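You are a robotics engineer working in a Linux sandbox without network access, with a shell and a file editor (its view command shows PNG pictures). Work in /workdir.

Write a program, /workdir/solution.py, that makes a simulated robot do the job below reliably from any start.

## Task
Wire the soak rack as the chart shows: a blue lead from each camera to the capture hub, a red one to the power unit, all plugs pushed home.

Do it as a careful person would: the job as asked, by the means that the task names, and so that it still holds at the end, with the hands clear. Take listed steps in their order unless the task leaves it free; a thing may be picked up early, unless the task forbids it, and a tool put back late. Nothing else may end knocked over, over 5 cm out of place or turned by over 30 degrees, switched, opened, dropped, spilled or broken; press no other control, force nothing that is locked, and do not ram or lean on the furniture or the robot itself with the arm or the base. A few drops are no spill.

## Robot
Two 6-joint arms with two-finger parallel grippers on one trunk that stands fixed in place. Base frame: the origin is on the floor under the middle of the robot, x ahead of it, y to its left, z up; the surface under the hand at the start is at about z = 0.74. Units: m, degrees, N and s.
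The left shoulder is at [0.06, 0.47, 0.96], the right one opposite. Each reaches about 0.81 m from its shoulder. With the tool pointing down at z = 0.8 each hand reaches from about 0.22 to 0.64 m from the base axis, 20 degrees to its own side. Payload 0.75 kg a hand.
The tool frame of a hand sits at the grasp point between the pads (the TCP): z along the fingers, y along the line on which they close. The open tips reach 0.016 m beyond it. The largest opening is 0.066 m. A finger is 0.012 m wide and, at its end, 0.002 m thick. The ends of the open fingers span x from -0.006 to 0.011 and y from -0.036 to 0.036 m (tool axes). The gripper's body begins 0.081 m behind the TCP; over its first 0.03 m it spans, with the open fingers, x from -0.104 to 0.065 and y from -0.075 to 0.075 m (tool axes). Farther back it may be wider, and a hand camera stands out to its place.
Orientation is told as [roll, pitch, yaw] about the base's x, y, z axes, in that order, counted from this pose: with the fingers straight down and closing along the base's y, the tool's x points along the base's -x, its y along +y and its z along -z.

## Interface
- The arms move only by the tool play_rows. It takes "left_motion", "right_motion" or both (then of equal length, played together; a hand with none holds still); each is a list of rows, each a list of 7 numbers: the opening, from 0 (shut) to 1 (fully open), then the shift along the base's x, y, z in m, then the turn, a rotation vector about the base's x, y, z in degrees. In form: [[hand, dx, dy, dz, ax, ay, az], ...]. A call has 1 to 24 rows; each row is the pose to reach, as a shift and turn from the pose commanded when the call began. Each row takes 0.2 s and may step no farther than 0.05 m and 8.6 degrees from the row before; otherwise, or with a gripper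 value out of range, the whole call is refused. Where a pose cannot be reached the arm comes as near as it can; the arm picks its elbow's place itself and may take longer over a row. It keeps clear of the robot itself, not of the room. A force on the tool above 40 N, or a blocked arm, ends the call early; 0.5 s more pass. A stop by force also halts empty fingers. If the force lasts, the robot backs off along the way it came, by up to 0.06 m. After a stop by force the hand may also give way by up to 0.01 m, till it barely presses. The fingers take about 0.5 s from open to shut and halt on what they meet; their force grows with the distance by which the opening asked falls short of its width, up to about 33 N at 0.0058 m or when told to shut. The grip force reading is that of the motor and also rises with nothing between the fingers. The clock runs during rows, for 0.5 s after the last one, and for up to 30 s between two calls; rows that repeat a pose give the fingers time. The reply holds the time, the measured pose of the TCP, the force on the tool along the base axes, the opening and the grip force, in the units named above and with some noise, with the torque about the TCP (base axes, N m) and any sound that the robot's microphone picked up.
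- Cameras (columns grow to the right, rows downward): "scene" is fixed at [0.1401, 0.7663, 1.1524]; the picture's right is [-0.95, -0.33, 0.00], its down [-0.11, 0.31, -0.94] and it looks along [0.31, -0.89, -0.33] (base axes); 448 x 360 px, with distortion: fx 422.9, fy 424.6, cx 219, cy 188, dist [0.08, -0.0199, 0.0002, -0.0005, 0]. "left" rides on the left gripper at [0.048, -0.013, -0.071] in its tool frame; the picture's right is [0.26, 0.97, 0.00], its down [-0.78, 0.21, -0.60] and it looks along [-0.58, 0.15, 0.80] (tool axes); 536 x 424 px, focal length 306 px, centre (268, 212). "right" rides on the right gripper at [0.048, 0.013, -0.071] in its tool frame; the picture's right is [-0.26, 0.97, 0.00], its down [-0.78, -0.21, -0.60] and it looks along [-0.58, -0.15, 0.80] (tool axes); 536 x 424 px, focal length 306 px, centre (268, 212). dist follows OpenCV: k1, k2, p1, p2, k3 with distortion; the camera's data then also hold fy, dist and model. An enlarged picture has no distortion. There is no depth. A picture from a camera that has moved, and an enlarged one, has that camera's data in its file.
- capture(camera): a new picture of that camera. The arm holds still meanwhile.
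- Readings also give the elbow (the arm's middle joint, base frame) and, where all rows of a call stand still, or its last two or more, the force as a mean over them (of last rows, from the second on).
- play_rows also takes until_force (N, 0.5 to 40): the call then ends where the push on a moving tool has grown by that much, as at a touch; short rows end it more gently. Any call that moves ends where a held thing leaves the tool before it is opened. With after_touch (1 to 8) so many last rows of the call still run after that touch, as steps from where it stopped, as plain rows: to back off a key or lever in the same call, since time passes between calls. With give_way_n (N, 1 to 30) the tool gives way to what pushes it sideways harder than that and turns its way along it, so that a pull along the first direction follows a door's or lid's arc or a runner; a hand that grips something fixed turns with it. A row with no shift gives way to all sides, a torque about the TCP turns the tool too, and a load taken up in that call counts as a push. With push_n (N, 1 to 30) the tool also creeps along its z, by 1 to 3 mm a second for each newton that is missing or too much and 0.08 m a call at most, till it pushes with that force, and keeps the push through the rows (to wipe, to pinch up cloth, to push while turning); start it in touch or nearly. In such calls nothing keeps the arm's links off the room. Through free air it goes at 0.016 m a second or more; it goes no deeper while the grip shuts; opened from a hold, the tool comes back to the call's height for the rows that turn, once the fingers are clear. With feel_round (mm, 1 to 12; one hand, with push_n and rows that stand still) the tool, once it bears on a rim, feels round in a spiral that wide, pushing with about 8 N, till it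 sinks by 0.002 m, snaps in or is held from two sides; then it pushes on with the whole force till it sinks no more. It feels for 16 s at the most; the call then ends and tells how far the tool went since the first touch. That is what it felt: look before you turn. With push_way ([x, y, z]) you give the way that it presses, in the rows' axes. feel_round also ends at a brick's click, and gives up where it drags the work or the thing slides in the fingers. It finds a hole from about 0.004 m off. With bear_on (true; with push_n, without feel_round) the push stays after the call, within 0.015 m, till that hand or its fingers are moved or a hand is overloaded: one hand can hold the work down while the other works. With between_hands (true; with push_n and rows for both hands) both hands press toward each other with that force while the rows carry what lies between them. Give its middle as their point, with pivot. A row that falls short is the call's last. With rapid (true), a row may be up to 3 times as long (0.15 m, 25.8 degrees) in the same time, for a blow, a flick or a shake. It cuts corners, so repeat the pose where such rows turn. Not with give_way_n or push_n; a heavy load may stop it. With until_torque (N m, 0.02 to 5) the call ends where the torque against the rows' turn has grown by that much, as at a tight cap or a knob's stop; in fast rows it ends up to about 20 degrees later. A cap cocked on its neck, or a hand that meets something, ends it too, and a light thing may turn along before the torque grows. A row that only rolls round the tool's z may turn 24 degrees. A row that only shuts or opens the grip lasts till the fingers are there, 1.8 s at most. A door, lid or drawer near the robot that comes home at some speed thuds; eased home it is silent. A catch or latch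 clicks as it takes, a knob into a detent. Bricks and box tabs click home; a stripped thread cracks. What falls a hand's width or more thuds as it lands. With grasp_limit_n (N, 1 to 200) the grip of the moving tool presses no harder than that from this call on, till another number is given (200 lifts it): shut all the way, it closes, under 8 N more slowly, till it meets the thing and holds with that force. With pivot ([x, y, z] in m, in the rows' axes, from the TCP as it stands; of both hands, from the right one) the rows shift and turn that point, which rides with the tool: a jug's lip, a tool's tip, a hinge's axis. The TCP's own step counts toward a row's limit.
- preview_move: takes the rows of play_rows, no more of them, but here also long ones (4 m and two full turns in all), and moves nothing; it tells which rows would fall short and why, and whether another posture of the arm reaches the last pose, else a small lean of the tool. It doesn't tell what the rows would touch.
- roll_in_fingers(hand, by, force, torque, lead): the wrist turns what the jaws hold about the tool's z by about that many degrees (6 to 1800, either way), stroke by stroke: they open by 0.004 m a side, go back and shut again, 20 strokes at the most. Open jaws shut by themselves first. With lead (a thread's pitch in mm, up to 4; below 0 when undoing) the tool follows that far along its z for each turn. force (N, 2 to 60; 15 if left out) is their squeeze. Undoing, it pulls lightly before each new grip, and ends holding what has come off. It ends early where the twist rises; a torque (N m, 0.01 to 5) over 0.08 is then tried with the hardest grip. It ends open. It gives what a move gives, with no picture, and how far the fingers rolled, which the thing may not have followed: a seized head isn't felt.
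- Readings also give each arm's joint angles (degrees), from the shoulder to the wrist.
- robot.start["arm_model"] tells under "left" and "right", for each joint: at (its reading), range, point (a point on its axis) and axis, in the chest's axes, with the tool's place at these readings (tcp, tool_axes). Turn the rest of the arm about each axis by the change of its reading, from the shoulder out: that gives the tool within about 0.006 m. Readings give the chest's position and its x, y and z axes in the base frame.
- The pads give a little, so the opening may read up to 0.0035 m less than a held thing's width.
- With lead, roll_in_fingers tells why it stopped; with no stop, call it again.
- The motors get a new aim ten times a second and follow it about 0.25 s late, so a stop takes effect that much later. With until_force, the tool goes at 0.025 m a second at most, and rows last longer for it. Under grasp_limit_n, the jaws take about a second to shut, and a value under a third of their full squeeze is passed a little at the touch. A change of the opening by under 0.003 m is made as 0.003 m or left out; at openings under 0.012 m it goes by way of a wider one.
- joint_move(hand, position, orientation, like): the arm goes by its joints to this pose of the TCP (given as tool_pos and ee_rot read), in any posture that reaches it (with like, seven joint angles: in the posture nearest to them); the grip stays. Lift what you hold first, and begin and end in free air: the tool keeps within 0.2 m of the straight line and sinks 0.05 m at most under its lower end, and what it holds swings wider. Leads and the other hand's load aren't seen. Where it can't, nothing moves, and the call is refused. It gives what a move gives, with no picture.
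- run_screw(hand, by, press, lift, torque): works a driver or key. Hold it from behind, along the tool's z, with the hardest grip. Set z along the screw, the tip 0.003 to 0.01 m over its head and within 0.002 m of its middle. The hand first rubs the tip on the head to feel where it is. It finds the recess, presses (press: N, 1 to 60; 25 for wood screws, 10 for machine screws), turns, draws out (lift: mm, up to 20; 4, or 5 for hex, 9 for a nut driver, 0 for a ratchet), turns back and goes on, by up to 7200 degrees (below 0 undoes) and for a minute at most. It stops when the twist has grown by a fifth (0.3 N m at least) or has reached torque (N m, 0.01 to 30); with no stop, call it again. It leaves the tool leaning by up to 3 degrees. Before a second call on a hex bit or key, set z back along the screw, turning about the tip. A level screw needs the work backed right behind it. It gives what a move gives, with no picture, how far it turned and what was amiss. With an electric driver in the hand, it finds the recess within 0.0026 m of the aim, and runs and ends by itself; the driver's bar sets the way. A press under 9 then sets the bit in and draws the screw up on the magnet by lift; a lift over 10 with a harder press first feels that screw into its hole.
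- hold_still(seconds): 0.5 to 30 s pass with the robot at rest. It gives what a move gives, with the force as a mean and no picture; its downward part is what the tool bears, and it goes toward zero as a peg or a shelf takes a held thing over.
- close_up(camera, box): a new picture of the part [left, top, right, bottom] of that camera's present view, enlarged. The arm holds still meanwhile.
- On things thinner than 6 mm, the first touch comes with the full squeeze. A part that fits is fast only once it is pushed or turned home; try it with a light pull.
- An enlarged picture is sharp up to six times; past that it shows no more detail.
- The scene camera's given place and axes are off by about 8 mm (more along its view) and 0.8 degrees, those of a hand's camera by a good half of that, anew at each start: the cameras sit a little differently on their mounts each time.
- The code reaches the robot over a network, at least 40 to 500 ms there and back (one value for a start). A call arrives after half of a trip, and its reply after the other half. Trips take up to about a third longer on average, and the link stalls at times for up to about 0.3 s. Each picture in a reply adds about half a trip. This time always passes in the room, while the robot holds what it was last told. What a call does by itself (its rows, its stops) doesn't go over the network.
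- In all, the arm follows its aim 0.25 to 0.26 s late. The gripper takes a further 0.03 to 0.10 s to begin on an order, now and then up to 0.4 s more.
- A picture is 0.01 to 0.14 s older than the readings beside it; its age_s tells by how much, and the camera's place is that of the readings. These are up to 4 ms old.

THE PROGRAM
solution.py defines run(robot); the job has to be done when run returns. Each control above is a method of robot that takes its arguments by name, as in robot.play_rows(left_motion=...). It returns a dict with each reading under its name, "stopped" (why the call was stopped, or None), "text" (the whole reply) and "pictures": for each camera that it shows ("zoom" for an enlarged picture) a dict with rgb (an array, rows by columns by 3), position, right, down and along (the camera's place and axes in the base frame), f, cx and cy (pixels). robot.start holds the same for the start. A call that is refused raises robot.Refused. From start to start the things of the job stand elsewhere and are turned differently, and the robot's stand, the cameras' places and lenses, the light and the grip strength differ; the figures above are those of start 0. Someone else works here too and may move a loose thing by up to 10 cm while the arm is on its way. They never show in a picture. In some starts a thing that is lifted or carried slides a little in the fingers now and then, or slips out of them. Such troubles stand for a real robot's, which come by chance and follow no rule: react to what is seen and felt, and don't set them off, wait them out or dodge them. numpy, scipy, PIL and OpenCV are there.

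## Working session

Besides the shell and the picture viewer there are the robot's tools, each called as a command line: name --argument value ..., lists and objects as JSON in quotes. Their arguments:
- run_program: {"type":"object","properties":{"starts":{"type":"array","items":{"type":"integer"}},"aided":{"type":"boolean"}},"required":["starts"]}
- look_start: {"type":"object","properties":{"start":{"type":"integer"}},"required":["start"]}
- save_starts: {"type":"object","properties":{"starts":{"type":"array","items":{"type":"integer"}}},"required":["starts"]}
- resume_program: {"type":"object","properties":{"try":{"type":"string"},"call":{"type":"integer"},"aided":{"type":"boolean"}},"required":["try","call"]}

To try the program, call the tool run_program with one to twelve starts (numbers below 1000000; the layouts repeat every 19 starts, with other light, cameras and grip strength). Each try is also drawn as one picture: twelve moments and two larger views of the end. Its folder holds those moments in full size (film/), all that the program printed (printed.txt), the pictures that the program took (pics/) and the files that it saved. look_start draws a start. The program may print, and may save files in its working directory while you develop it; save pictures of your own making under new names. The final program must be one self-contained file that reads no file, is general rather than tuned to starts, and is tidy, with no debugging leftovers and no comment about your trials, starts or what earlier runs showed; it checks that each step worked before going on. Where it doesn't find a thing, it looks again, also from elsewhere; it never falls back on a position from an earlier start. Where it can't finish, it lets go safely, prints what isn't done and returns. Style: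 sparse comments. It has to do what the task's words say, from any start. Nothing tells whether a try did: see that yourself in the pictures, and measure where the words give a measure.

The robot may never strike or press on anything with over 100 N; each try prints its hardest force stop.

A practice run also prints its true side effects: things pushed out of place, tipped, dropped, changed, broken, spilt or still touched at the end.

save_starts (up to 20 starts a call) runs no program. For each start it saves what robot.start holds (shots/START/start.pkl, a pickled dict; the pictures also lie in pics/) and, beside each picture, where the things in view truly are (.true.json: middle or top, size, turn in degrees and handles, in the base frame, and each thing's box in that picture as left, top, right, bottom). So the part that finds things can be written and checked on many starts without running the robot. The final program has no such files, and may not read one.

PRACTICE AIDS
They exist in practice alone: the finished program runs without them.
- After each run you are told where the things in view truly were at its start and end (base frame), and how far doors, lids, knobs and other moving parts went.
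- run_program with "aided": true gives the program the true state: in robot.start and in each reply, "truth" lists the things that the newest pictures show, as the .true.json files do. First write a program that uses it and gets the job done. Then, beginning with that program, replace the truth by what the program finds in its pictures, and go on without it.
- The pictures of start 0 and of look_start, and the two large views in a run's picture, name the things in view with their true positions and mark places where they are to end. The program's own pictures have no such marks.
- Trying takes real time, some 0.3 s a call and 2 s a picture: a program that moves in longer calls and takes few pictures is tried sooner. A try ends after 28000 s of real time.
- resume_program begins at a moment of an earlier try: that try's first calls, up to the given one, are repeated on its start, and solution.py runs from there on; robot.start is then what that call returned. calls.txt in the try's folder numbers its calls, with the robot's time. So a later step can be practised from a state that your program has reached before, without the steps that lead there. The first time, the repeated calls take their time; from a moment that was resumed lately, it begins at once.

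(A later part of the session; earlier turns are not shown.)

```bash
cd /workdir; cat src/p1_geometry.py src/p2_bench.py src/p3_model.py
```

```text
"""Wires the soak rack as its chart shows.

All planning is done in the bench frame: origin on the table under the middle of the rack's
face, x into the rack, y to the left, z up. Each arm calibrates itself to that frame on the
labels printed on the boxes, and keeps doing so with every picture that it takes.
"""
import base64
import functools
import itertools
import zlib
from typing import NamedTuple

import cv2
import numpy as np
from scipy.optimize import linear_sum_assignment


# Geometry

def rot(vector):
    return cv2.Rodrigues(np.asarray(vector, float))[0]


def rotvec(matrix):
    return cv2.Rodrigues(np.ascontiguousarray(matrix[:3, :3]))[0].ravel()


def pose(turn=None, place=(0, 0, 0)):
    out = np.eye(4)
    if turn is not None:
        out[:3, :3] = turn
    out[:3, 3] = place
    return out


def euler(roll, pitch, yaw):
    r, p, y = np.radians([roll, pitch, yaw])
    return rot([0, 0, y]) @ rot([0, p, 0]) @ rot([r, 0, 0])


def angles(R):
    """Roll, pitch and yaw."""
    return np.degrees(np.arctan2([R[2, 1], -R[2, 0], R[1, 0]], [R[2, 2], np.hypot(*R[:2, 0]), R[0, 0]]))


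def inverse(T):
    return pose(T[:3, :3].T, -T[:3, :3].T @ T[:3, 3])


def apply(T, points):
    return np.asarray(points, float) @ T[:3, :3].T + T[:3, 3]


def twist(goal, now):
    """Shift and turn that take one pose to another."""
    return np.r_[goal[:3, 3] - now[:3, 3], rotvec(goal[:3, :3] @ now[:3, :3].T)]


def moved(T, step):
    turn = rot(step[3:]) @ T[:3, :3] if len(step) > 3 else T[:3, :3]
    return pose(turn, T[:3, 3] + step[:3])


def heading(T):
    return angles(T)[2]


def wrap(degrees):
    return (degrees + 180) % 360 - 180


norm = np.linalg.norm
DOWN = np.diag([-1.0, 1, -1])


def tint(rgb, colour):
    """Positive on things of that colour, near zero on grey ones, negative on the mat."""
    own, green = rgb[..., 2 if colour == "blue" else 0], rgb[..., 1]
    return (own - green) / (own + green + 6)


class View:
    """A picture with the pose of its camera."""

    def __init__(self, picture, T):
        self.rgb = picture["rgb"]
        self.f = picture["f"]
        self.centre = np.array([picture["cx"], picture["cy"]]) - 0.5
        self.size = np.array(self.rgb.shape[1::-1])
        self.smooth = cv2.GaussianBlur(self.rgb.astype(np.float32), (0, 0), 0.7)
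        self.T = T

    def local(self, points):
        return (np.asarray(points, float) - self.T[:3, 3]) @ self.T[:3, :3]

    def project(self, points):
        c = self.local(points)
        return c[..., :2] / np.maximum(c[..., 2:], 1e-3) * self.f + self.centre

    def slopes(self, points):
        """Change of the points' pixels as the points move."""
        c = self.local(points)
        d = np.zeros((len(c), 2, 3))
        d[:, 0, 0] = d[:, 1, 1] = 1
        d[:, :, 2] = -c[:, :2] / c[:, 2:]
        return (self.f / c[:, 2])[:, None, None] * d @ self.T[:3, :3].T

    def flatten(self, image, origin, across, down, size):
        """The image as it lies on a plane, whose pixel steps are across and down."""
        K = np.array([[self.f, 0, self.centre[0]], [0, self.f, self.centre[1]], [0, 0, 1]])
        H = K @ self.T[:3, :3].T @ np.c_[across, down, np.asarray(origin) - self.T[:3, 3]]
        return cv2.warpPerspective(image, H, size, flags=cv2.INTER_LINEAR | cv2.WARP_INVERSE_MAP)


def camera_pose(picture):
    axes = np.c_[picture["right"], picture["down"], picture["along"]]
    return pose(rot(rotvec(axes)), picture["position"])


def sample(image, pixels):
    pixels = np.asarray(pixels, np.float32)
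    return cv2.remap(image, pixels[..., 0], pixels[..., 1], cv2.INTER_LINEAR,
                     borderMode=cv2.BORDER_REPLICATE)


# The bench and its labels

SOCKET_Z = 0.0323
BOX_TOP = SOCKET_Z + 0.0344
BOX_Y = {"blue": 0.240, "red": -0.240}
PORT_PITCH = 0.034
BAY_PITCH = 0.070
CAMERAS = "ABCD"
BOXES = np.array([[[0, -0.32, 0], [0.09, 0.32, BOX_TOP]], [[0.015, -0.135, 0], [0.09, 0.135, 0.112]]])

GLYPH_HEIGHT = 32
GLYPH_WIDTHS = {"1": 22, "2": 22, "3": 22, "4": 25, "A": 31, "B": 29, "C": 30, "D": 29,
                "DATA": 114, "POWER": 163, "CAPTURE": 210, "HUB": 94, "UNIT": 92}
GLYPH_BITS = (
    "eNqNlj3O3DYQhkegEbkwzAsESx/hA9JsESyv5HRbCCKDFClzBPsmUZ3mu0CAsEsZIhUNMJy8Q1Jeaf/gBR7sH8n5"
    "e2dEtZAZgfZkjEBkTmAGE+AHLwcI/z9j9OS0H9h4xdaP7LwGhgtZzuQ+JXImUTFpyDapZPKYTDHRMgfjeAHeWIZP"
    "Bf4lMkMgSzQsox8izk3GY6NX2XlVnB9KJnJ5XGxqmDSGStbByrmOvxRXuGKzyya5NEYbifQCPJEFztPAnhTQwPyD"
    "KF498Qgrox+T9iaO3sILhz1M+o9HOSJCBiq6v5PquZH/WNKLj4yPiBIpQeDyEQnAx0/E2RAHi8WGMkA6iCMohhz/"
    "LsWBm/UIVJDT+qWdq7jZqfYUP3ld8vWcrCvIZUAuw+w4FugAuawgnzgquIQ8tpyaWN2BcVSfg2Z4D3OIL9ugs9TM"
    "ERVobUbtrJAa5pr+/0nWyh7Zixpks0A0i4IeVFReLYMfPHzKj2ItYrzbqnq5ZS4N+Ab/RF+wY5PN2Jrgf9StTovE"
    "hWKQxPkjkiy5uIf4vTI9QOISIPBioWsTRrGV9MbeIPZcaRnZv74DB4AjlCwAWDgiVOhC9umuK8cnBHkgtwDqyOcE"
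    "yqmu0U1G0D7HekYN0oIRDOUIf89E7wHdY+pIHTo3OZme7FsRG/uYWGIqtVdc1dQmJksuoC8g9xlgziAmgF7ZxeR6"
    "TEONqfchlZ6/95hM6Z6/85jnPERKD5g6swJjJPdbxOmhI+0p4wSR3JSOmuJbnyx62ydRJ5lv0EQWbUwN0Ys93/bH"
    "Tkuu68hG9MhGt6rpqMqD1PLVhapfYZG6CQFkyV0grjpqmqp1MJd6oBY4V2wEW/dgFRxysVPPSrUGw3qO4q4l1d+t"
    "nFPkf6xbWk1Da8jY/Dpepexl02+847+Sx3CaVDidN0zy27hsOWxov6nGmfzpY9PD4aZUzH9udH1Bc5LaT3fIlURJ"
    "ZXxnYZkVBzdyrLOQf8VY+qUYHgo0MiMjJ0jpHelYp1Sfn1UbZjtDF3U9Q+uMSRvyRRNXs1NhdiqZnUljfo6LCjI/"
    "N6G+odZ/h1Yn3eqkeg+iqGo3V9Brufed9F/Y959pjzlfxSD9q7Z6Gkrr832+P8CHdX7wbU/maUiYE53hlrnjkHv3"
    "Kv3YetIAjZ4c4U7t/v6avoH5wTyrM0J8erL33HV87Pr90PQkz6sAIkjbmbnJy6lzfcey/XdZI4+2lfqsArHjLfPN"
    "2Hlp9utd7oYfvpRZ5lmnzredrkXL5aJltWr5tQiGfwa+6hnLDkOuWtr3kv1L/Cz37M+4s6Fnd8x7ao/vufTwNPiq"
    "+7fQ8JHefe8e2Km8/l3aFfDb+KjDm23deaNPW+t2d1ZJnZd7dW61rnc112v6DCe6+MlrsZk7qSM6Ci/Ht3RnbhX3"
    "BJl/Z9zxVqYHSF0wm0HE/S83vcndD+h6n17vf6Nvc4EXvhNzy5Paxu2u4l+/8/r83+xPndhzWvv6Qbxfr36d7Prk"
    "sfWZvGAURTybcrvimDoYQvuhrdxqdHtWi+PGbu73z3szq9h/P9/cdeZ+AbmGh1rTa52t9sWGh5OU+zn/AwV3U0Q=")


def load_stencils():
    bits = np.unpackbits(np.frombuffer(zlib.decompress(base64.b64decode(GLYPH_BITS)), np.uint8))
    sheet = bits.reshape(-1, GLYPH_HEIGHT).T
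    cuts = np.cumsum(list(GLYPH_WIDTHS.values()))[:-1]
    shapes = dict(zip(GLYPH_WIDTHS, np.split(sheet, cuts, axis=1)))
    shapes["slot"] = np.pad(np.zeros((26, 61)), 3, constant_values=1)
    shapes["jack"] = np.abs(np.hypot(*(np.mgrid[:32, :32] - 15.5)) - 14.4) < 1.6
    return {name: np.pad(shape.astype(np.float32), 7) for name, shape in shapes.items()}


def port_y(colour, number):
    return BOX_Y[colour] + (2.5 - number) * PORT_PITCH


def bay_y(camera, colour=None):
    side = {"blue": 0.5, "red": -0.5, None: 0}[colour]
    return (1.5 - CAMERAS.index(camera)) * BAY_PITCH + side * PORT_PITCH


def list_labels():
    """Each label's stencil name, its centre, and its steps for one stencil pixel."""
    labels = []

    def front(name, y, above, height):
        e = height / GLYPH_HEIGHT
        labels.append((name, *np.array([[0, y, SOCKET_Z + above], [0, -e, 0], [0, 0, -e]])))

    def top(name, y, x, height):
        e = height / GLYPH_HEIGHT
        labels.append((name, *np.array([[x, y, BOX_TOP], [0, -e, 0], [-e, 0, 0]])))

    for colour, shape, height in (("blue", "slot", 0.0071), ("red", "jack", 0.0079)):
        for number, aside in zip(range(1, 5), (-0.0002, 0.0002, 0.0002, 0.0001)):
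            y = port_y(colour, number)
            front(str(number), y + aside, 0.0211, 0.0134)
            top(str(number), y + aside, 0.0143, 0.0163)
            front(shape, y, 0, height)
        for camera in CAMERAS:
            front(shape, bay_y(camera, colour), 0, height)
    for camera in CAMERAS:
        front(camera, bay_y(camera), 0.0231, 0.0133)
        top(camera, bay_y(camera), 0.0124, 0.0163)
        front("DATA", bay_y(camera, "blue"), -0.01685, 0.0059)
        front("POWER", bay_y(camera, "red"), -0.01685, 0.0046)
    top("CAPTURE", BOX_Y["blue"] + 0.0190, 0.0504, 0.0113)
    top("HUB", BOX_Y["blue"] - 0.0396, 0.0504, 0.0113)
    top("POWER", BOX_Y["red"] + 0.0230, 0.0505, 0.0130)
    top("UNIT", BOX_Y["red"] - 0.0350, 0.0505, 0.0133)
    return labels


STENCILS = load_stencils()
LABELS = list_labels()


def label_scores(view, white, label, reach):
    """How well a label matches at each shift from where it is expected."""
    name, centre, across, down = label
    stencil = STENCILS[name]
    h, w = stencil.shape
    frame = np.array([[0, 0], [w, 0], [w, h], [0, h]]) - 0.5
    corners = centre + np.outer(frame[:, 0] - (w - 1) / 2, across)
    corners += np.outer(frame[:, 1] - (h - 1) / 2, down)
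    if view.local(corners)[:, 2].min() < 0.02:
        return None
    px = view.project(corners)
    lo, hi = np.floor(px.min(0)).astype(int), np.ceil(px.max(0)).astype(int) + 1
    a, b = np.maximum(lo - reach, 0), np.minimum(hi + reach, view.size)
    area = cv2.contourArea(px.astype(np.float32), True)
    if (b - a < hi - lo + 2).any() or area < 7 * norm(np.diff(px[:3], axis=0), axis=1).max():
        return None
    fine = 3 if area < 6000 else 1
    H = cv2.getPerspectiveTransform(frame.astype(np.float32),
                                    ((px - lo + 0.5) * fine - 0.5).astype(np.float32))
    size = tuple(int(v) for v in hi - lo)
    both = cv2.warpPerspective(np.dstack([stencil, np.ones_like(stencil)]), H,
                               (size[0] * fine, size[1] * fine))
    both = cv2.resize(both, size, interpolation=cv2.INTER_AREA)
    scores = cv2.matchTemplate(white[a[1]:b[1], a[0]:b[0]],
                               cv2.GaussianBlur(both[..., 0], (0, 0), 0.7), cv2.TM_CCOEFF_NORMED,
                               mask=(both[..., 1] > 0.5).astype(np.float32))
    scores[~(np.abs(scores) < 1.001)] = 0
    out = np.zeros((2 * reach + 1,) * 2, np.float32)
    x, y = a - lo + reach
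    out[y:y + scores.shape[0], x:x + scores.shape[1]] = scores
    return out


def peak(scores):
    """Place of the best score from the middle, to a fraction of a pixel, and that score."""
    y, x = np.unravel_index(np.argmax(scores), scores.shape)
    n = np.pad(scores, 1)[y:y + 3, x:x + 3].astype(float)
    slope = np.array([n[1, 2] - n[1, 0], n[2, 1] - n[0, 1]]) / 2
    mixed = (n[2, 2] + n[0, 0] - n[0, 2] - n[2, 0]) / 4
    bend = np.array([[n[1, 2] + n[1, 0] - 2 * n[1, 1], mixed],
                     [mixed, n[2, 1] + n[0, 1] - 2 * n[1, 1]]])
    if (n == 0).any() or np.linalg.det(bend) < 1e-9:
        return np.zeros(2), 0
    step = np.clip(np.linalg.solve(bend, slope), -1, 1)
    return np.array([x, y]) - step - (len(scores) - 1) / 2, n[1, 1]


def fit_camera(view, points, pixels, expected, spread):
    """Moves the view's camera to fit; returns the errors and the fit's normal equations."""
    prior = np.linalg.inv(spread)
    for soft in (20, 8, 3, 1.5, 1, 1, 1):
        slopes = view.slopes(points)
        J = -np.concatenate([slopes, np.cross((points - view.T[:3, 3])[:, None], slopes)], 2)
        error = pixels - view.project(points)
        weight = 1 / (1 + (norm(error, axis=1) / soft) ** 2) / 0.35 ** 2
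        info = np.einsum("n,nia,nib->ab", weight, J, J)
        pull = np.einsum("n,nia,ni->a", weight, J, error)
        step = np.linalg.solve(info + prior, pull + prior @ twist(expected, view.T))
        view.T = moved(view.T, step)
    return norm(error, axis=1), info, pull - info @ step


def find_labels(view, spread):
    """Corrects the view's camera pose, known within the covariance spread, on the labels."""
    expected = view.T
    white = cv2.GaussianBlur(view.rgb.min(2).astype(np.float32), (0, 0), 0.5)
    distance = max(0.08, norm(view.T[[0, 2], 3] - [0, SOCKET_Z]))
    doubt = np.sqrt(np.diag(spread))
    reach = int(np.clip(2.5 * view.f * np.hypot(doubt[:3].max() / distance, doubt[3:].max()), 8, 60))
    if reach > 16:
        maps = [(label, label_scores(view, white, label, reach)) for label in LABELS
                if label[0] not in ("slot", "jack")]
        maps = [(label, m) for label, m in maps if m is not None]
        if len(maps) < 3:
            return 0, None, None
        votes = sum(cv2.dilate(np.clip(m - 0.5, 0, 1) ** 2, np.ones((17, 17))) for _, m in maps)
        y, x = np.unravel_index(np.argmax(cv2.GaussianBlur(votes, (0, 0), 3)), votes.shape)
        window = np.zeros_like(votes)
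        window[max(0, y - 12):y + 13, max(0, x - 12):x + 13] = 1
        hits = [(label[1], *peak(m * window)) for label, m in maps]
        hits = [(point, view.project(point) + shift) for point, shift, s in hits if s > 0.68]
        if len(hits) < 3:
            return 0, None, None
        fit_camera(view, *map(np.array, zip(*hits)), expected, spread)
    for near in (min(reach, 12), 4):
        hits = []
        for label in LABELS:
            scores = label_scores(view, white, label, near)
            shift, score = (None, 0) if scores is None else peak(scores)
            if score > (0.66 if label[0] in ("slot", "jack") else 0.8):
                hits.append((label[1], view.project(label[1]) + shift))
        if not hits:
            view.T = expected
            return 0, None, None
        errors, info, pull = fit_camera(view, *map(np.array, zip(*hits)), expected, spread)
    return int((errors < 1.5).sum()), info, pull


# Arm model

JOINTS = [0, 1, 3, 4, 5, 6]
MOUNTS = {side: pose(rot(rotvec(np.array([[0.2560 * s, -0.7757, -0.5768],
                                          [0.9667, 0.2054 * s, 0.1529 * s],
                                          [0.0, -0.5968, 0.8024]]))), [0.048, -0.0127 * s, -0.071])
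          for side, s in (("left", 1), ("right", -1))}
# Unknowns: joint offsets, camera mount, the bench's pose, sag of the joints, link lengths.
PRIOR = np.r_[0.025, 0.012, 0.012, 0.06, 0.03, 0.06, [0.005] * 3, [0.008] * 3,
              0.04, 0.04, 0.01, 0.004, 0.004, 0.03, 0.002, 0.002, 0.01, 0.002, 0.002]
PLAY = np.radians([0.05, 0.05, 0.07, 0.12, 0.12, 0.12])


class Model:
    """Kinematics of one arm, as read and as it truly stands in the bench frame."""

    def __init__(self, start, side):
        data = start["arm_model"][side]
        self.at = np.radians(data["at"])[JOINTS]
        self.limits = np.radians(data["range"])[JOINTS]
        self.axes = np.array(data["axis"])[JOINTS]
        self.axes /= norm(self.axes, axis=1, keepdims=True)
        self.points = np.array(data["point"])[JOINTS] + start["chest position"]
        self.tool = pose(rot(rotvec(np.array(data["tool_axes"]).T)),
                         np.add(data["tcp"], start["chest position"]))
        self.mount = MOUNTS[side]
        self.bench = np.eye(4)
        self.unknowns = np.zeros(len(PRIOR))
        self.spread = np.diag(PRIOR ** 2)
        self.play = np.zeros(6)
        self.sightings = []

    def chain(self, q):
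        """The tool's pose in the base frame, with the joints' axes and places."""
        R, t = np.eye(3), np.zeros(3)
        axes, points = np.empty((2, 6, 3))
        for k, (axis, point) in enumerate(zip(self.axes, self.points)):
            axes[k], points[k] = R @ axis, R @ point + t
            R = R @ rot(axis * (q[k] - self.at[k]))
            t = points[k] - R @ point
        return pose(R, t) @ self.tool, axes, points

    def read(self, q):
        T, axes, points = self.chain(q)
        return T, np.r_[np.cross(axes, T[:3, 3] - points).T, axes.T]

    def true(self, q):
        """The tool's pose in the bench frame and its Jacobian."""
        T, axes, points, _, _ = self.corrected(q, self.play)
        return T, np.r_[np.cross(axes, T[:3, 3] - points).T, axes.T]

    @staticmethod
    def loads(T, axes, points):
        """Gravity's torque on the shoulder, the elbow and the wrist."""
        masses = np.array([points[2], points[4], T[:3, 3]]) * [[7], [7], [4]]
        arms = np.cumsum(masses[::-1], 0)[::-1] - points[[1, 2, 4]] * [[18], [11], [4]]
        return arms[:, 0] * axes[[1, 2, 4], 1] - arms[:, 1] * axes[[1, 2, 4], 0]

    def corrected(self, q, play):
        u = self.unknowns
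        loads = self.loads(*self.chain(q))
        q = q + u[:6] + play
        q[[1, 2, 4]] += u[18:21] * loads
        T, axes, points = self.chain(q)
        B = self.base()
        points = apply(B, points)
        links = np.array([points[2] - points[1], points[4] - points[2]])
        links /= norm(links, axis=1, keepdims=True)
        return moved(B @ T, u[21:23] @ links), axes @ B[:3, :3].T, points, loads, links

    def base(self):
        return pose(rot(self.unknowns[15:18]), self.unknowns[12:15]) @ self.bench

    def stretch(self, goal):
        """Distance from the shoulder to the wrist at a pose of the tool."""
        wrist = apply(goal @ inverse(self.tool), self.points[4])
        return norm(wrist - apply(self.base(), self.points[1]))

    def lens(self):
        """The camera's pose in the tool frame."""
        return moved(self.mount, self.unknowns[6:12])

    def camera(self, q, play):
        """The camera's pose, and how it moves with the unknowns and with the joints."""
        T, axes, points, loads, links = self.corrected(q, play)
        C = T @ self.lens()
        J = np.r_[np.cross(axes, C[:3, 3] - points).T, axes.T]
        H = np.zeros((6, len(PRIOR)))
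        H[:, :6] = J
        H[:3, 6:9] = H[3:, 9:12] = T[:3, :3]
        H[:, 12:18] = np.eye(6)
        H[:3, 15:18] = np.cross(np.eye(3), C[:3, 3] - self.unknowns[12:15]).T
        H[:, 18:21] = J[:, [1, 2, 4]] * loads
        H[:3, 21:23] = links.T
        return C, H, J

    def solve(self, goal, q, forward):
        """Joint angles near q for a pose, and the distance and angle left over."""
        for _ in range(25):
            T, J = forward(q)
            error = twist(goal, T) * [1, 1, 1, 0.2, 0.2, 0.2]
            J = J * np.array([1, 1, 1, 0.2, 0.2, 0.2])[:, None]
            step = np.linalg.solve(J.T @ J + 1e-5 * np.eye(6), J.T @ error)
            if norm(error) < 2e-5 or np.abs(step).max() < 1e-5:
                break
            q = q + step * min(1, 0.25 / np.abs(step).max())
            q = np.clip(q, *self.limits.T)
        return q, norm(error)

    def view(self, picture, q, learn=True):
        """The picture with its camera placed in the bench frame, and the count of labels seen."""
        q, _ = self.solve(camera_pose(picture) @ inverse(self.mount), q, self.read)
        C, H, J = self.camera(q, np.zeros(6))
        noise = (J * PLAY ** 2) @ J.T + np.diag([2e-4] * 3 + [5e-4] * 3) ** 2
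        view = View(picture, C)
        view.labels, info, pull = find_labels(view, H @ self.spread @ H.T + noise)
        if learn and view.labels >= (1 if len(self.sightings) > 3 else 6):
            soften = np.linalg.inv(np.eye(6) + info @ noise)
            self.sightings.append((q, view.T, soften @ info, soften @ pull))
            self.calibrate()
            C, _, J = self.camera(q, np.zeros(6))
            self.play = PLAY ** 2 * (J.T @ soften @ (info @ twist(view.T, C) + pull))
        elif learn:
            view.T, self.play = C, np.zeros(6)
        return view

    def calibrate(self):
        for _ in range(4 if len(self.sightings) < 8 else 1):
            normal, right = np.diag(PRIOR ** -2), -self.unknowns / PRIOR ** 2
            for q, seen, info, pull in self.sightings:
                C, H, _ = self.camera(q, np.zeros(6))
                error = twist(seen, C)
                weight = 1 / (1 + error @ info @ error / 60) if len(self.sightings) >= 8 else 1
                normal = normal + weight * H.T @ info @ H
                right = right + weight * H.T @ (info @ error + pull)
            self.spread = np.linalg.inv(normal)
            self.unknowns = self.unknowns + self.spread @ right

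    def find_bench(self, picture, q):
        """Searches a picture for the boxes, wherever they stand ahead."""
        best, found = 0, None
        for x, y in itertools.product((0.54, 0.48, 0.60), sorted(np.arange(-4, 5) * 0.05, key=abs)):
            self.bench = pose(None, [-x, -y, -0.74])
            count = self.view(picture, q, learn=False).labels
            if count > best:
                best, found = count, self.bench
            if best >= 16:
                break
        self.bench = np.eye(4) if found is None else found
        return best >= 8
```

```bash
cd /workdir; cat src/p4_plugs.py src/p5_arm.py
```

```text
# Plugs. A plug's frame sits where the metal leaves the body, with x along the metal.

SIZES = {"blue": (0.016, 0.010, 0.0018), "red": (0.012, 0.012, 0.001)}  # width, height, edge
BODY = 0.028
NECK = 0.010
METAL = 0.010


def plug_parts(colour, width, height, edge):
    """Points on the convex parts of a plug: body, strain relief, start of the cable, metal."""
    a = np.radians(np.arange(0, 360, 10))
    quarter = np.radians(np.arange(0, 91, 15))

    def ring(x, radius):
        return np.c_[np.full(len(a), x), radius * np.cos(a), radius * np.sin(a)]

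    rims = [(x, edge * np.cos(b)) for b in quarter
            for x in (edge * (np.sin(b) - 1), edge * (1 - np.sin(b)) - BODY)]
    if colour == "red":
        body = np.vstack([ring(x, width / 2 - edge + r) for x, r in rims])
        metal = np.vstack([ring(0, 0.0028), ring(METAL, 0.0028)])
    else:
        out = np.sign(ring(0, 1) + 1e-9) * [0, width / 2 - edge, height / 2 - edge]
        body = np.vstack([ring(x, r) + out for x, r in rims])
        metal = np.array(list(itertools.product((0, METAL), (-0.006, 0.006), (-0.0023, 0.0023))))
    end = -BODY - NECK
    return (body, np.vstack([ring(-BODY, 0.0039), ring(end, 0.0025)]),
            np.vstack([ring(end, 0.0026), ring(end - 0.02, 0.004)]), metal)


PARTS = {colour: plug_parts(colour, *size) for colour, size in SIZES.items()}


def outline(view, colour, T, against_metal=True):
    """Points along a plug's outline in a view, with their outward directions in the picture."""
    hulls = []
    from_behind = apply(inverse(T), view.T[:3, 3])[0] < 0
    for part in PARTS[colour][:3 if against_metal and from_behind else 4]:
        points = apply(T, part)
        px = view.project(points).astype(np.float32)
        order = cv2.convexHull(px, returnPoints=False).ravel()
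        hulls.append((points[order], px[order]))
    spacing = view.f * 0.0008 / max(0.03, view.local(T[:3, 3])[2])
    found = []
    for k, (points, px) in enumerate(hulls[:2]):
        sides = np.roll(px, -1, 0) - px
        ends = np.r_[0, np.cumsum(norm(sides, axis=1))]
        at = np.arange(0, ends[-1], max(spacing, 1.5))
        i = np.searchsorted(ends, at, "right") - 1
        share = ((at - ends[i]) / np.diff(ends)[i])[:, None]
        keep = np.ones(len(at), bool)
        for _, other in hulls[:k] + hulls[k + 1:]:
            keep &= [cv2.pointPolygonTest(other, p.tolist(), True) < -spacing * 0.7
                     for p in px[i] + share * sides[i]]
        normals = sides[i] @ [[0, -1], [1, 0]] / np.diff(ends)[i, None]
        found.append(np.c_[points[i] + share * (np.roll(points, -1, 0) - points)[i], normals][keep])
    found = np.vstack(found)
    return found[:, :3], found[:, 3:]


def find_edges(view, colour, px, normals, reach, any_ground):
    """Distance from each point to the nearest edge of something of the plug's colour."""
    steps = np.arange(-reach - 3, reach + 3.1, 0.5)
    rgb = sample(view.smooth, px[:, None] + steps[:, None] * normals[:, None])
    tints, steps = tint(rgb, colour), steps[6:-6]
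    inside, outside = tints[:, :-12], tints[:, 12:]
    strength = tints[:, 4:-8] - tints[:, 8:-4]
    if any_ground:
        light = np.log(rgb.sum(2) + 20)
        strength = np.maximum(strength, 0) + 0.25 * np.abs(light[:, 4:-8] - light[:, 8:-4])
        usable = (inside > 0.07) & (outside < inside) & (strength > 0.035)
    else:
        usable = (inside > 0.12) & (outside < 0.08) & (strength > 0.08)
    rows = np.arange(len(px))
    best = np.argmax(usable * strength / (1 + (steps / reach) ** 2), axis=1)
    change = rgb[:, 4:-8] - rgb[:, 8:-4]
    slope = np.einsum("nsc,nc->ns", change, change[rows, best])
    slope *= np.abs(steps - steps[best, None]) <= 2.5
    slope = np.clip(slope - 0.5 * slope.max(1, keepdims=True), 0, None)
    return slope @ steps / (slope.sum(1) + 1e-9), usable[rows, best]


def fit_plug(view, colour, T, doubt, search, free, any_ground=False):
    """Fits a plug's pose to its outline. Doubt is the expected error along and about its axes.

    Returns the pose and the share of the outline in plain view that was found.
    """
    centre = pose(None, [-BODY / 2, 0, 0])
    T = expected = T @ centre
    axes = np.kron(np.eye(2), T[:3, :3])
    prior = axes @ np.diag(np.asarray(doubt, float) ** -2) @ axes.T
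    for reach in np.geomspace(search, 0.0007, 9):
        scale = view.f / max(0.03, view.local(T[:3, 3])[2])
        points, normals = outline(view, colour, T @ inverse(centre), any_ground)
        px = view.project(points)
        seen = ((px > 3) & (px < view.size - 4)).all(1)
        seen &= sample(free, (px + 2 * normals)[None])[0] > 0.5
        if seen.sum() < 0.25 * len(seen):
            return expected @ inverse(centre), 0.0
        points, normals, px = points[seen], normals[seen], px[seen]
        error, usable = find_edges(view, colour, px, normals, max(2, round(reach * scale)), any_ground)
        soft = max(0.7, reach * scale / 6)
        weight = usable / (1 + (error / soft) ** 2) / (4 * soft ** 2)
        slope = np.einsum("ni,nia->na", normals, view.slopes(points))
        J = np.c_[slope, np.cross(points - T[:3, 3], slope)]
        T = moved(T, np.linalg.solve((J.T * weight) @ J + prior,
                                     (J.T * weight) @ error + prior @ twist(expected, T)))
    hits = usable & (np.abs(error) < max(1.0, 0.0002 * scale))
    return T @ inverse(centre), hits.sum() / max(len(hits), 0.6 * len(seen))


def best_fit(view, colour, guesses, doubt, fingers, oddness=lambda T: 0):
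    """The best fit in a close view from these first guesses; an odd pose has to fit better."""
    free, fits = unhidden(view, fingers), []
    for T in guesses:
        fits.append(fit_plug(view, colour, T, doubt, 0.003, free, True))
        if fits[-1][1] - oddness(fits[-1][0]) > 0.9:
            break
    return max(fits, key=lambda fit: fit[1] - oddness(fit[0]))


def refit(view, colour, T):
    """The fit of a loose plug near this pose; it may lean on a cable or be rolled by its own."""
    def oddness(fit):
        return (colour == "blue") * abs(roll_of(fit)) / 500 + 8 * max(0, middle(fit)[2] - middle(T)[2] - 0.003)

    guesses = [varied(T, x=x) for x in (0, -0.004, 0.004)] + [varied(T, z=0.004)]
    if colour == "blue":
        guesses += [varied(T, z=0.002, roll=roll) for roll in (20, -20, 45, -45, 90)]
    return best_fit(view, colour, guesses, [0.004, 0.003, 0.002, 0.2, 0.1, 0.1], view.fingers, oddness)


def turned_round(T):
    return T @ pose(euler(0, 0, 180), [-BODY, 0, 0])


def varied(T, x=0, z=0, roll=0, pitch=0):
    """A plug's pose shifted and turned about its middle."""
    centre = pose(None, [-BODY / 2, 0, 0])
    return T @ centre @ pose(euler(roll, pitch, 0), [x, 0, z]) @ inverse(centre)


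def lying(colour, x, y, yaw):
    """Pose of a plug that lies on the table with the middle of its body at x, y."""
    return pose(euler(0, 0, yaw), [x, y, SIZES[colour][1] / 2]) @ pose(None, [BODY / 2, 0, 0])


def roll_of(T):
    return (angles(T)[0] + 90) % 180 - 90


def middle(T):
    return apply(T, [-BODY / 2, 0, 0])


def plug_stencils(colour):
    x, y = np.mgrid[32:-33:-1, 32:-33:-1] * 0.001
    half = SIZES[colour][0] / 2
    stencils = []
    for a in np.radians(np.arange(0, 360, 10)):
        along, aside = x * np.cos(a) + y * np.sin(a), np.abs(y * np.cos(a) - x * np.sin(a))
        body = (np.abs(along) < BODY / 2) & (aside < half)
        neck = (along < -BODY / 2) & (along > -0.028) & (aside < 0.0025)
        nose = (along > 0.018) & (along < 0.026) & (aside < 0.004)
        flanks = (np.abs(along) < 0.021) & (np.abs(aside - half - 0.005) < 0.002)
        stencils.append(sum(weight * part / part.sum() for weight, part in
                            ((0.7, body), (0.3, neck), (-0.2, nose), (-0.6, flanks))))
    return np.array(stencils, np.float32)


PLUG_STENCILS = {colour: plug_stencils(colour) for colour in SIZES}
PLAN_CORNER, PLAN_SIZE = np.array([0.15, 0.58]), (1160, 550)


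def plan_view(view, image, height=0.005):
    """The image as a plan of the table, at a millimetre a pixel with the rack at the top."""
    return view.flatten(image, [*PLAN_CORNER, height], [0, -0.001, 0], [-0.001, 0, 0], PLAN_SIZE)


def unhidden(view, hulls):
    """Mask of the pixels that these convex things leave free."""
    free = np.ones(view.size[::-1], np.float32)
    for hull in hulls:
        if view.local(hull)[:, 2].max() > 0.02:
            cv2.fillConvexPoly(free, cv2.convexHull(view.project(hull).astype(np.int32)), 0)
    return free


def behind_boxes(view):
    """Outline in the plan of the part of the table that the boxes cover or hide."""
    eye = view.T[:3, 3]
    corners = np.array(list(itertools.product((-0.003, 0.15), (-0.323, 0.323), (0.005, BOX_TOP + 0.002))))
    cast = eye + (corners - eye) * (eye[2] - 0.005) / np.maximum(eye[2] - corners[:, 2:], 0.02)
    return cv2.convexHull(((PLAN_CORNER - cast[:, :2]) * 1000)[:, ::-1].astype(np.int32))


def find_plugs(view, colour, hulls=()):
    """Loose plugs in a view, each with the share of its outline that was found."""
    free = unhidden(view, [*view.fingers, *hulls])
    plan = plan_view(view, np.clip(tint(view.smooth, colour) / 0.16, 0, 1) * free)
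    cv2.fillConvexPoly(plan, behind_boxes(view), 0)
    plan[:33] = plan[-33:] = plan[:, :33] = plan[:, -33:] = 0
    depth = cv2.distanceTransform((plan > 0.5).astype(np.uint8), cv2.DIST_L2, 5)
    rows, columns = np.nonzero((depth[::2, ::2] > 4.4) & (depth[::2, ::2] < 16))
    if not len(rows):
        return []
    windows = np.lib.stride_tricks.sliding_window_view(plan, (65, 65))
    stencils = PLUG_STENCILS[colour].reshape(36, -1)
    scores = windows[2 * rows - 32, 2 * columns - 32].reshape(len(rows), -1) @ stencils.T
    places = PLAN_CORNER - 0.002 * np.c_[rows, columns]
    found = []
    for _ in range(14):
        k, turn = np.unravel_index(np.argmax(scores), scores.shape)
        if scores[k, turn] < 0.5:
            break
        fits = [fit_plug(view, colour, lying(colour, *places[k], 10 * turn + flip),
                         [0.006, 0.004, 0.001, 0.05, 0.05, 0.2], 0.005, free)
                for flip in (0, 180) if scores[k, (turn + flip // 10) % 36] > scores[k, turn] - 0.2]
        found.append(max(fits, key=lambda fit: fit[1]))
        scores[norm(places - places[k], axis=1) < 0.011] = 0
    return distinct(found)


def distinct(found):
    """The best of the finds at each place."""
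    kept = []
    for T, share in sorted(found, key=lambda find: -find[1]):
        apart = [np.abs(apply(inverse(other), middle(T)) + [BODY / 2, 0, 0]) for other, _ in kept]
        if share > 0.5 and not any(x < 0.024 and y < 0.008 for x, y, _ in apart):
            kept.append((T, share))
    return kept


# The chart

def read_chart(view):
    """The columns of the chart that a view shows whole, each as a score and its entries."""
    down = -0.001 * euler(0, 30, 0)[:, 2]
    flat = view.flatten(view.rgb, [0.19, 0.35, 0.15] - 170 * down, [0, -0.001, 0], down, (700, 280))
    ink = 255 - flat.min(2).astype(np.float32)
    paper = cv2.dilate(cv2.blur(flat, (3, 3)), np.ones((25, 25))).astype(np.float32)
    balanced = 200 * (flat + np.float32(20)) / (paper + 20)
    columns = {}
    for column, names in (("camera", CAMERAS), ("blue", "1234"), ("red", "1234")):
        best = 0.8
        for scale in (0.92, 0.98, 1.04, 1.1):
            scores = {}
            for name in names:
                stencil = cv2.resize(STENCILS[name][3:-3], None, fx=scale, fy=scale)
                h, w = stencil.shape
                padded = np.pad(ink, ((h // 2, h), (w // 2, w)), "edge")
                score = cv2.matchTemplate(padded, cv2.GaussianBlur(stencil, (0, 0), 1),
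                                          cv2.TM_CCOEFF_NORMED)[:280, :700]
                if column != "camera":
                    score *= cv2.blur(tint(balanced, column), (21, 29)) > 0.02
                scores[name] = cv2.dilate(score, np.ones((9, 11)))
            pitch = round(44 * scale)
            for order in itertools.permutations(names):
                score = np.min([scores[name][k * pitch:280 - (3 - k) * pitch]
                                for k, name in enumerate(order)], 0).max()
                if score > best:
                    best, columns[column] = score, (score, order)
    return columns


# Moving an arm

FULL_OPENING = 0.066
STIFFNESS = 1.3 * np.array([43, 265, 227, 78, 37, 10.4])
UNITS = np.array([1, 1, 1] + [180 / np.pi] * 3)
FINGERTIP = np.array([0.003, 0, 0.016])
FINGER = np.array([[x, y, z] for z, xs, ys in ((0.0168, (-0.0035, 0.0095), (0.0, 0.0035)),
                                               (-0.055, (-0.017, 0.021), (0.006, 0.033)))
                   for x in xs for y in ys])
PALM = np.array([[x, y, -0.081] for x in np.linspace(-0.104, 0.065, 7) for y in (-0.075, 0, 0.075)])


class Failed(Exception):
    """A step did not work."""


def tool(place, pitch=0, yaw=0, roll=0):
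    """A tool pose; a pitch below zero leans the fingers forward."""
    return pose(euler(roll, 0, yaw) @ euler(0, pitch, 0) @ DOWN, place)


@functools.cache
def hand_points(opening):
    """Points on the outside of the gripper, in the tool frame."""
    finger = np.vstack(np.linspace(FINGER[:4], FINGER[4:], 13)) + [0, opening / 2, 0]
    return np.vstack([PALM, finger * [1.2, 1, 1], finger * [1.2, -1, 1]])


class Arm:
    """Drives the soft joints to poses in the bench frame, allowing for sag and friction."""

    def __init__(self, robot, side):
        self.robot, self.side = robot, side
        self.sign = 1 if side == "left" else -1
        self.model = Model(robot.start, side)
        self.grip = 1.0
        self.snapped = self.popped = False
        self.note(robot.start)
        self.rest, self.bias = self.q.copy(), np.zeros(6)
        self.guess_aim()

    def guess_aim(self):
        """At the start and after a stop, the pose that the robot is told to hold is not known."""
        self.way, self.trim = np.zeros((2, 6))
        self.aim = self.q + self.lag(self.q, self.way) + self.bias
        self.adrift = True

    def anchor(self):
        """Makes the aim the robot's commanded pose, which rows can only shift."""
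        T = self.model.read(self.aim)[0]
        try:
            self.note(self.robot.joint_move(hand=self.side, position=T[:3, 3].tolist(),
                                            orientation=angles(T[:3, :3] @ DOWN).tolist(),
                                            like=list(self.reading("joint angles"))))
            self.adrift = bool(self.reply["stopped"])
            log('      anchor', self.side, np.degrees(self.q - self.aim), self.reply['stopped'])  #D
        except self.robot.Refused as why:
            log('      anchor refused', why)  #D
            pass

    def note(self, reply):
        self.reply = reply
        read = pose(euler(*self.reading("ee_rot")) @ DOWN, self.reading("tool_pos"))
        self.q, _ = self.model.solve(read, np.radians(self.reading("joint angles"))[JOINTS],
                                     self.model.read)
        heard = "".join(line for line in reply["text"].splitlines() if line.startswith("heard"))
        self.snapped |= "snap" in heard or "click" in heard
        self.popped |= "pop" in heard

    def reading(self, name):
        return self.reply[f"{self.side}_{name}"]

    @property
    def T(self):
        return self.model.true(self.q)[0]

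    def lag(self, q, way):
        """How far the joints trail their aims when they move that way."""
        shoulder, elbow, wrist = self.model.loads(*self.model.chain(q))
        friction = np.array([0.07, 0.1 * shoulder, 0.42, 0.18, 0.2, 0.22])
        return np.radians(way * friction + [0, -0.25 * shoulder, -0.4 * elbow, 0, 1.5 * wrist, 0])

    def ease(self, goal, opening=0.028):
        """Degrees by which a pose stays clear of joint limits, full stretch and a straight wrist."""
        if self.model.stretch(goal) > 0.605:
            return -90
        points = apply(goal, hand_points(opening))[:, None]
        if ((points > BOXES[:, 0]) & (points < BOXES[:, 1] + 0.004)).all(2).any():
            return -90
        q, error = self.model.solve(goal, self.rest, self.model.true)
        d = np.degrees(q)
        room = np.degrees(np.abs(self.model.limits - q[:, None])).min()
        return -90 if error > 1e-4 else min(room, (d[2] - 20) / 2, d[4] * np.cos(q[3]))

    def play(self, aims):
        """Sends aims for the joints as rows, with more put in wherever a row would be too long."""
        rows = [self.aim]
        for aim in aims:
            step = twist(self.model.read(aim)[0], self.model.read(rows[-1])[0])
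            count = int(max(norm(step[:3]) / 0.045, norm(step[3:]) / 0.125)) + 1
            rows.extend(np.linspace(rows[-1], aim, count + 1)[1:])
        for k in range(1, len(rows), 24):
            first = self.model.read(self.aim)[0]
            motion = [[self.grip, *(twist(self.model.read(row)[0], first) * UNITS).tolist()]
                      for row in rows[k:k + 24]]
            self.note(self.robot.play_rows(**{f"{self.side}_motion": motion}))
            self.aim = rows[k:k + 24][-1]
            if 'heard' in self.reply['text']: log('      ', [l for l in self.reply['text'].splitlines() if l.startswith('heard')])  #D
            if self.reply["stopped"]:
                log('      STOP', self.reply['stopped'][:70], fmt(self.T), self.reading('ft_force'))  #D
                self.guess_aim()
                raise Failed(f"the {self.side} arm {self.reply['stopped']}")

    def route(self, goals, pace):
        """Joint angles for each row of a straight path through the goals, with a soft end."""
        path, times, last = [self.q], [0], self.T
        for goal in goals:
            whole = twist(goal, last)
            count = int(max(norm(whole[:3]) / 0.015, norm(whole[3:]) / 0.06)) + 1
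            for share in np.arange(1, count + 1) / count:
                q, error = self.model.solve(moved(last, whole * share), path[-1], self.model.true)
                if error > 0.015:
                    raise Failed(f"a pose is out of the {self.side} arm's reach")
                times.append(times[-1] + max(norm(whole[:3]) / count / pace, 1e-6,
                                             norm(whole[3:]) / count / 0.08,
                                             np.abs(q - path[-1]).max() / 0.1))
                path.append(q)
            last = goal
        count = int(np.ceil(times[-1])) + (3 if times[-1] > 2 else 1)
        speeds = np.minimum(np.minimum(np.arange(1, count + 1) / 2, np.arange(count, 0, -1) / 4), 1)
        at = np.cumsum(speeds) / speeds.sum() * times[-1]
        return np.array([np.interp(at, times, joint) for joint in np.transpose(path)]).T

    def go(self, *goals, pace=0.03, steady=False):
        """Moves through the goals; steady keeps each joint leaning on its friction as it was."""
        path = self.route(goals, pace)
        far = np.abs(path[-1] - self.q).max() > 0.25
        aims, last = [], self.q
        for k, q in enumerate(path, 1):
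            turning = (np.abs(q - last) > 8e-4) & (not steady)
            self.way = np.where(turning, np.sign(q - last), self.way)
            last = np.where(turning, q, last)
            aims.append(q + self.lag(q, self.way) + self.bias + self.trim * (1 - far * k / len(path)))
        self.play(aims + aims[-1:])
        if self.adrift:
            return self.anchor()
        T, J = self.model.true(self.q)
        J = J * np.array([1, 1, 1, 0.2, 0.2, 0.2])[:, None]
        error = twist(goals[-1], T) * [1, 1, 1, 0.2, 0.2, 0.2]
        miss = np.clip(np.linalg.solve(J.T @ J + 0.002 * np.eye(6), J.T @ error), -0.02, 0.02)
        if far:
            self.bias, self.trim = self.bias + 0.15 * miss, 0.3 * miss
        else:
            self.trim = np.clip(self.trim + 0.6 * miss, -0.03, 0.03)

    def settle(self, goal, within, tries=3):
        for _ in range(tries):
            error = twist(goal, self.T)
            if norm(error[:3]) < within and norm(error[3:]) < 20 * within:
                return
            self.go(goal, pace=0.005)

    def lean(self, direction):
        """Readies the joints' friction for a slow move that way."""
        speeds = np.linalg.lstsq(self.model.true(self.q)[1], [*direction, 0, 0, 0], rcond=None)[0]
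        self.way = np.clip(speeds / 0.4, -1, 1)

    def press(self, goal, force, point):
        """Moves toward the goal with the aims set so far beyond it that they bear a force along x."""
        q, _ = self.model.solve(goal, self.q, self.model.true)
        T, J = self.model.true(q)
        push = np.array([force, 0, 0])
        load = J.T @ np.r_[push, np.cross(point - T[:3, 3], push)] / STIFFNESS
        aim = q + self.lag(q, self.way) + self.bias + self.trim + load
        count = int(np.abs(aim - self.aim).max() / 0.015) + 2
        self.play([*np.linspace(self.aim, aim, count + 1)[1:], aim])

    def slacken(self):
        """Takes all load off the hand where it stands."""
        self.way = np.zeros(6)
        self.press(self.T, 0, self.T[:3, 3])

    def set_opening(self, width):
        self.grip = float(min(1, width / FULL_OPENING))
        self.play([self.aim] * 3)

    def look(self):
        picture = self.robot.capture(camera=self.side)["pictures"][self.side]
        self.view = self.model.view(picture, self.q)
        self.view.tool = self.view.T @ inverse(self.model.lens())
        finger = FINGER + [0, self.reading("opening") / 2, 0]
        self.view.fingers = [apply(self.view.tool, finger * [1, side, 1])
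                             for side in (-self.sign, self.sign)]  # the nearer one first
        return self.view

    def zoom(self, point, factor=3):
        """An enlarged picture around a point; look() comes first."""
        half = self.view.size / 2 / factor
        centre = np.clip(self.view.project(point), half, self.view.size - half)
        box = [int(v) for v in (*(centre - half), *(centre + half))]
        view = View(self.robot.close_up(camera=self.side, box=box)["pictures"]["zoom"], self.view.T)
        view.tool, view.fingers = self.view.tool, self.view.fingers
        return view
```

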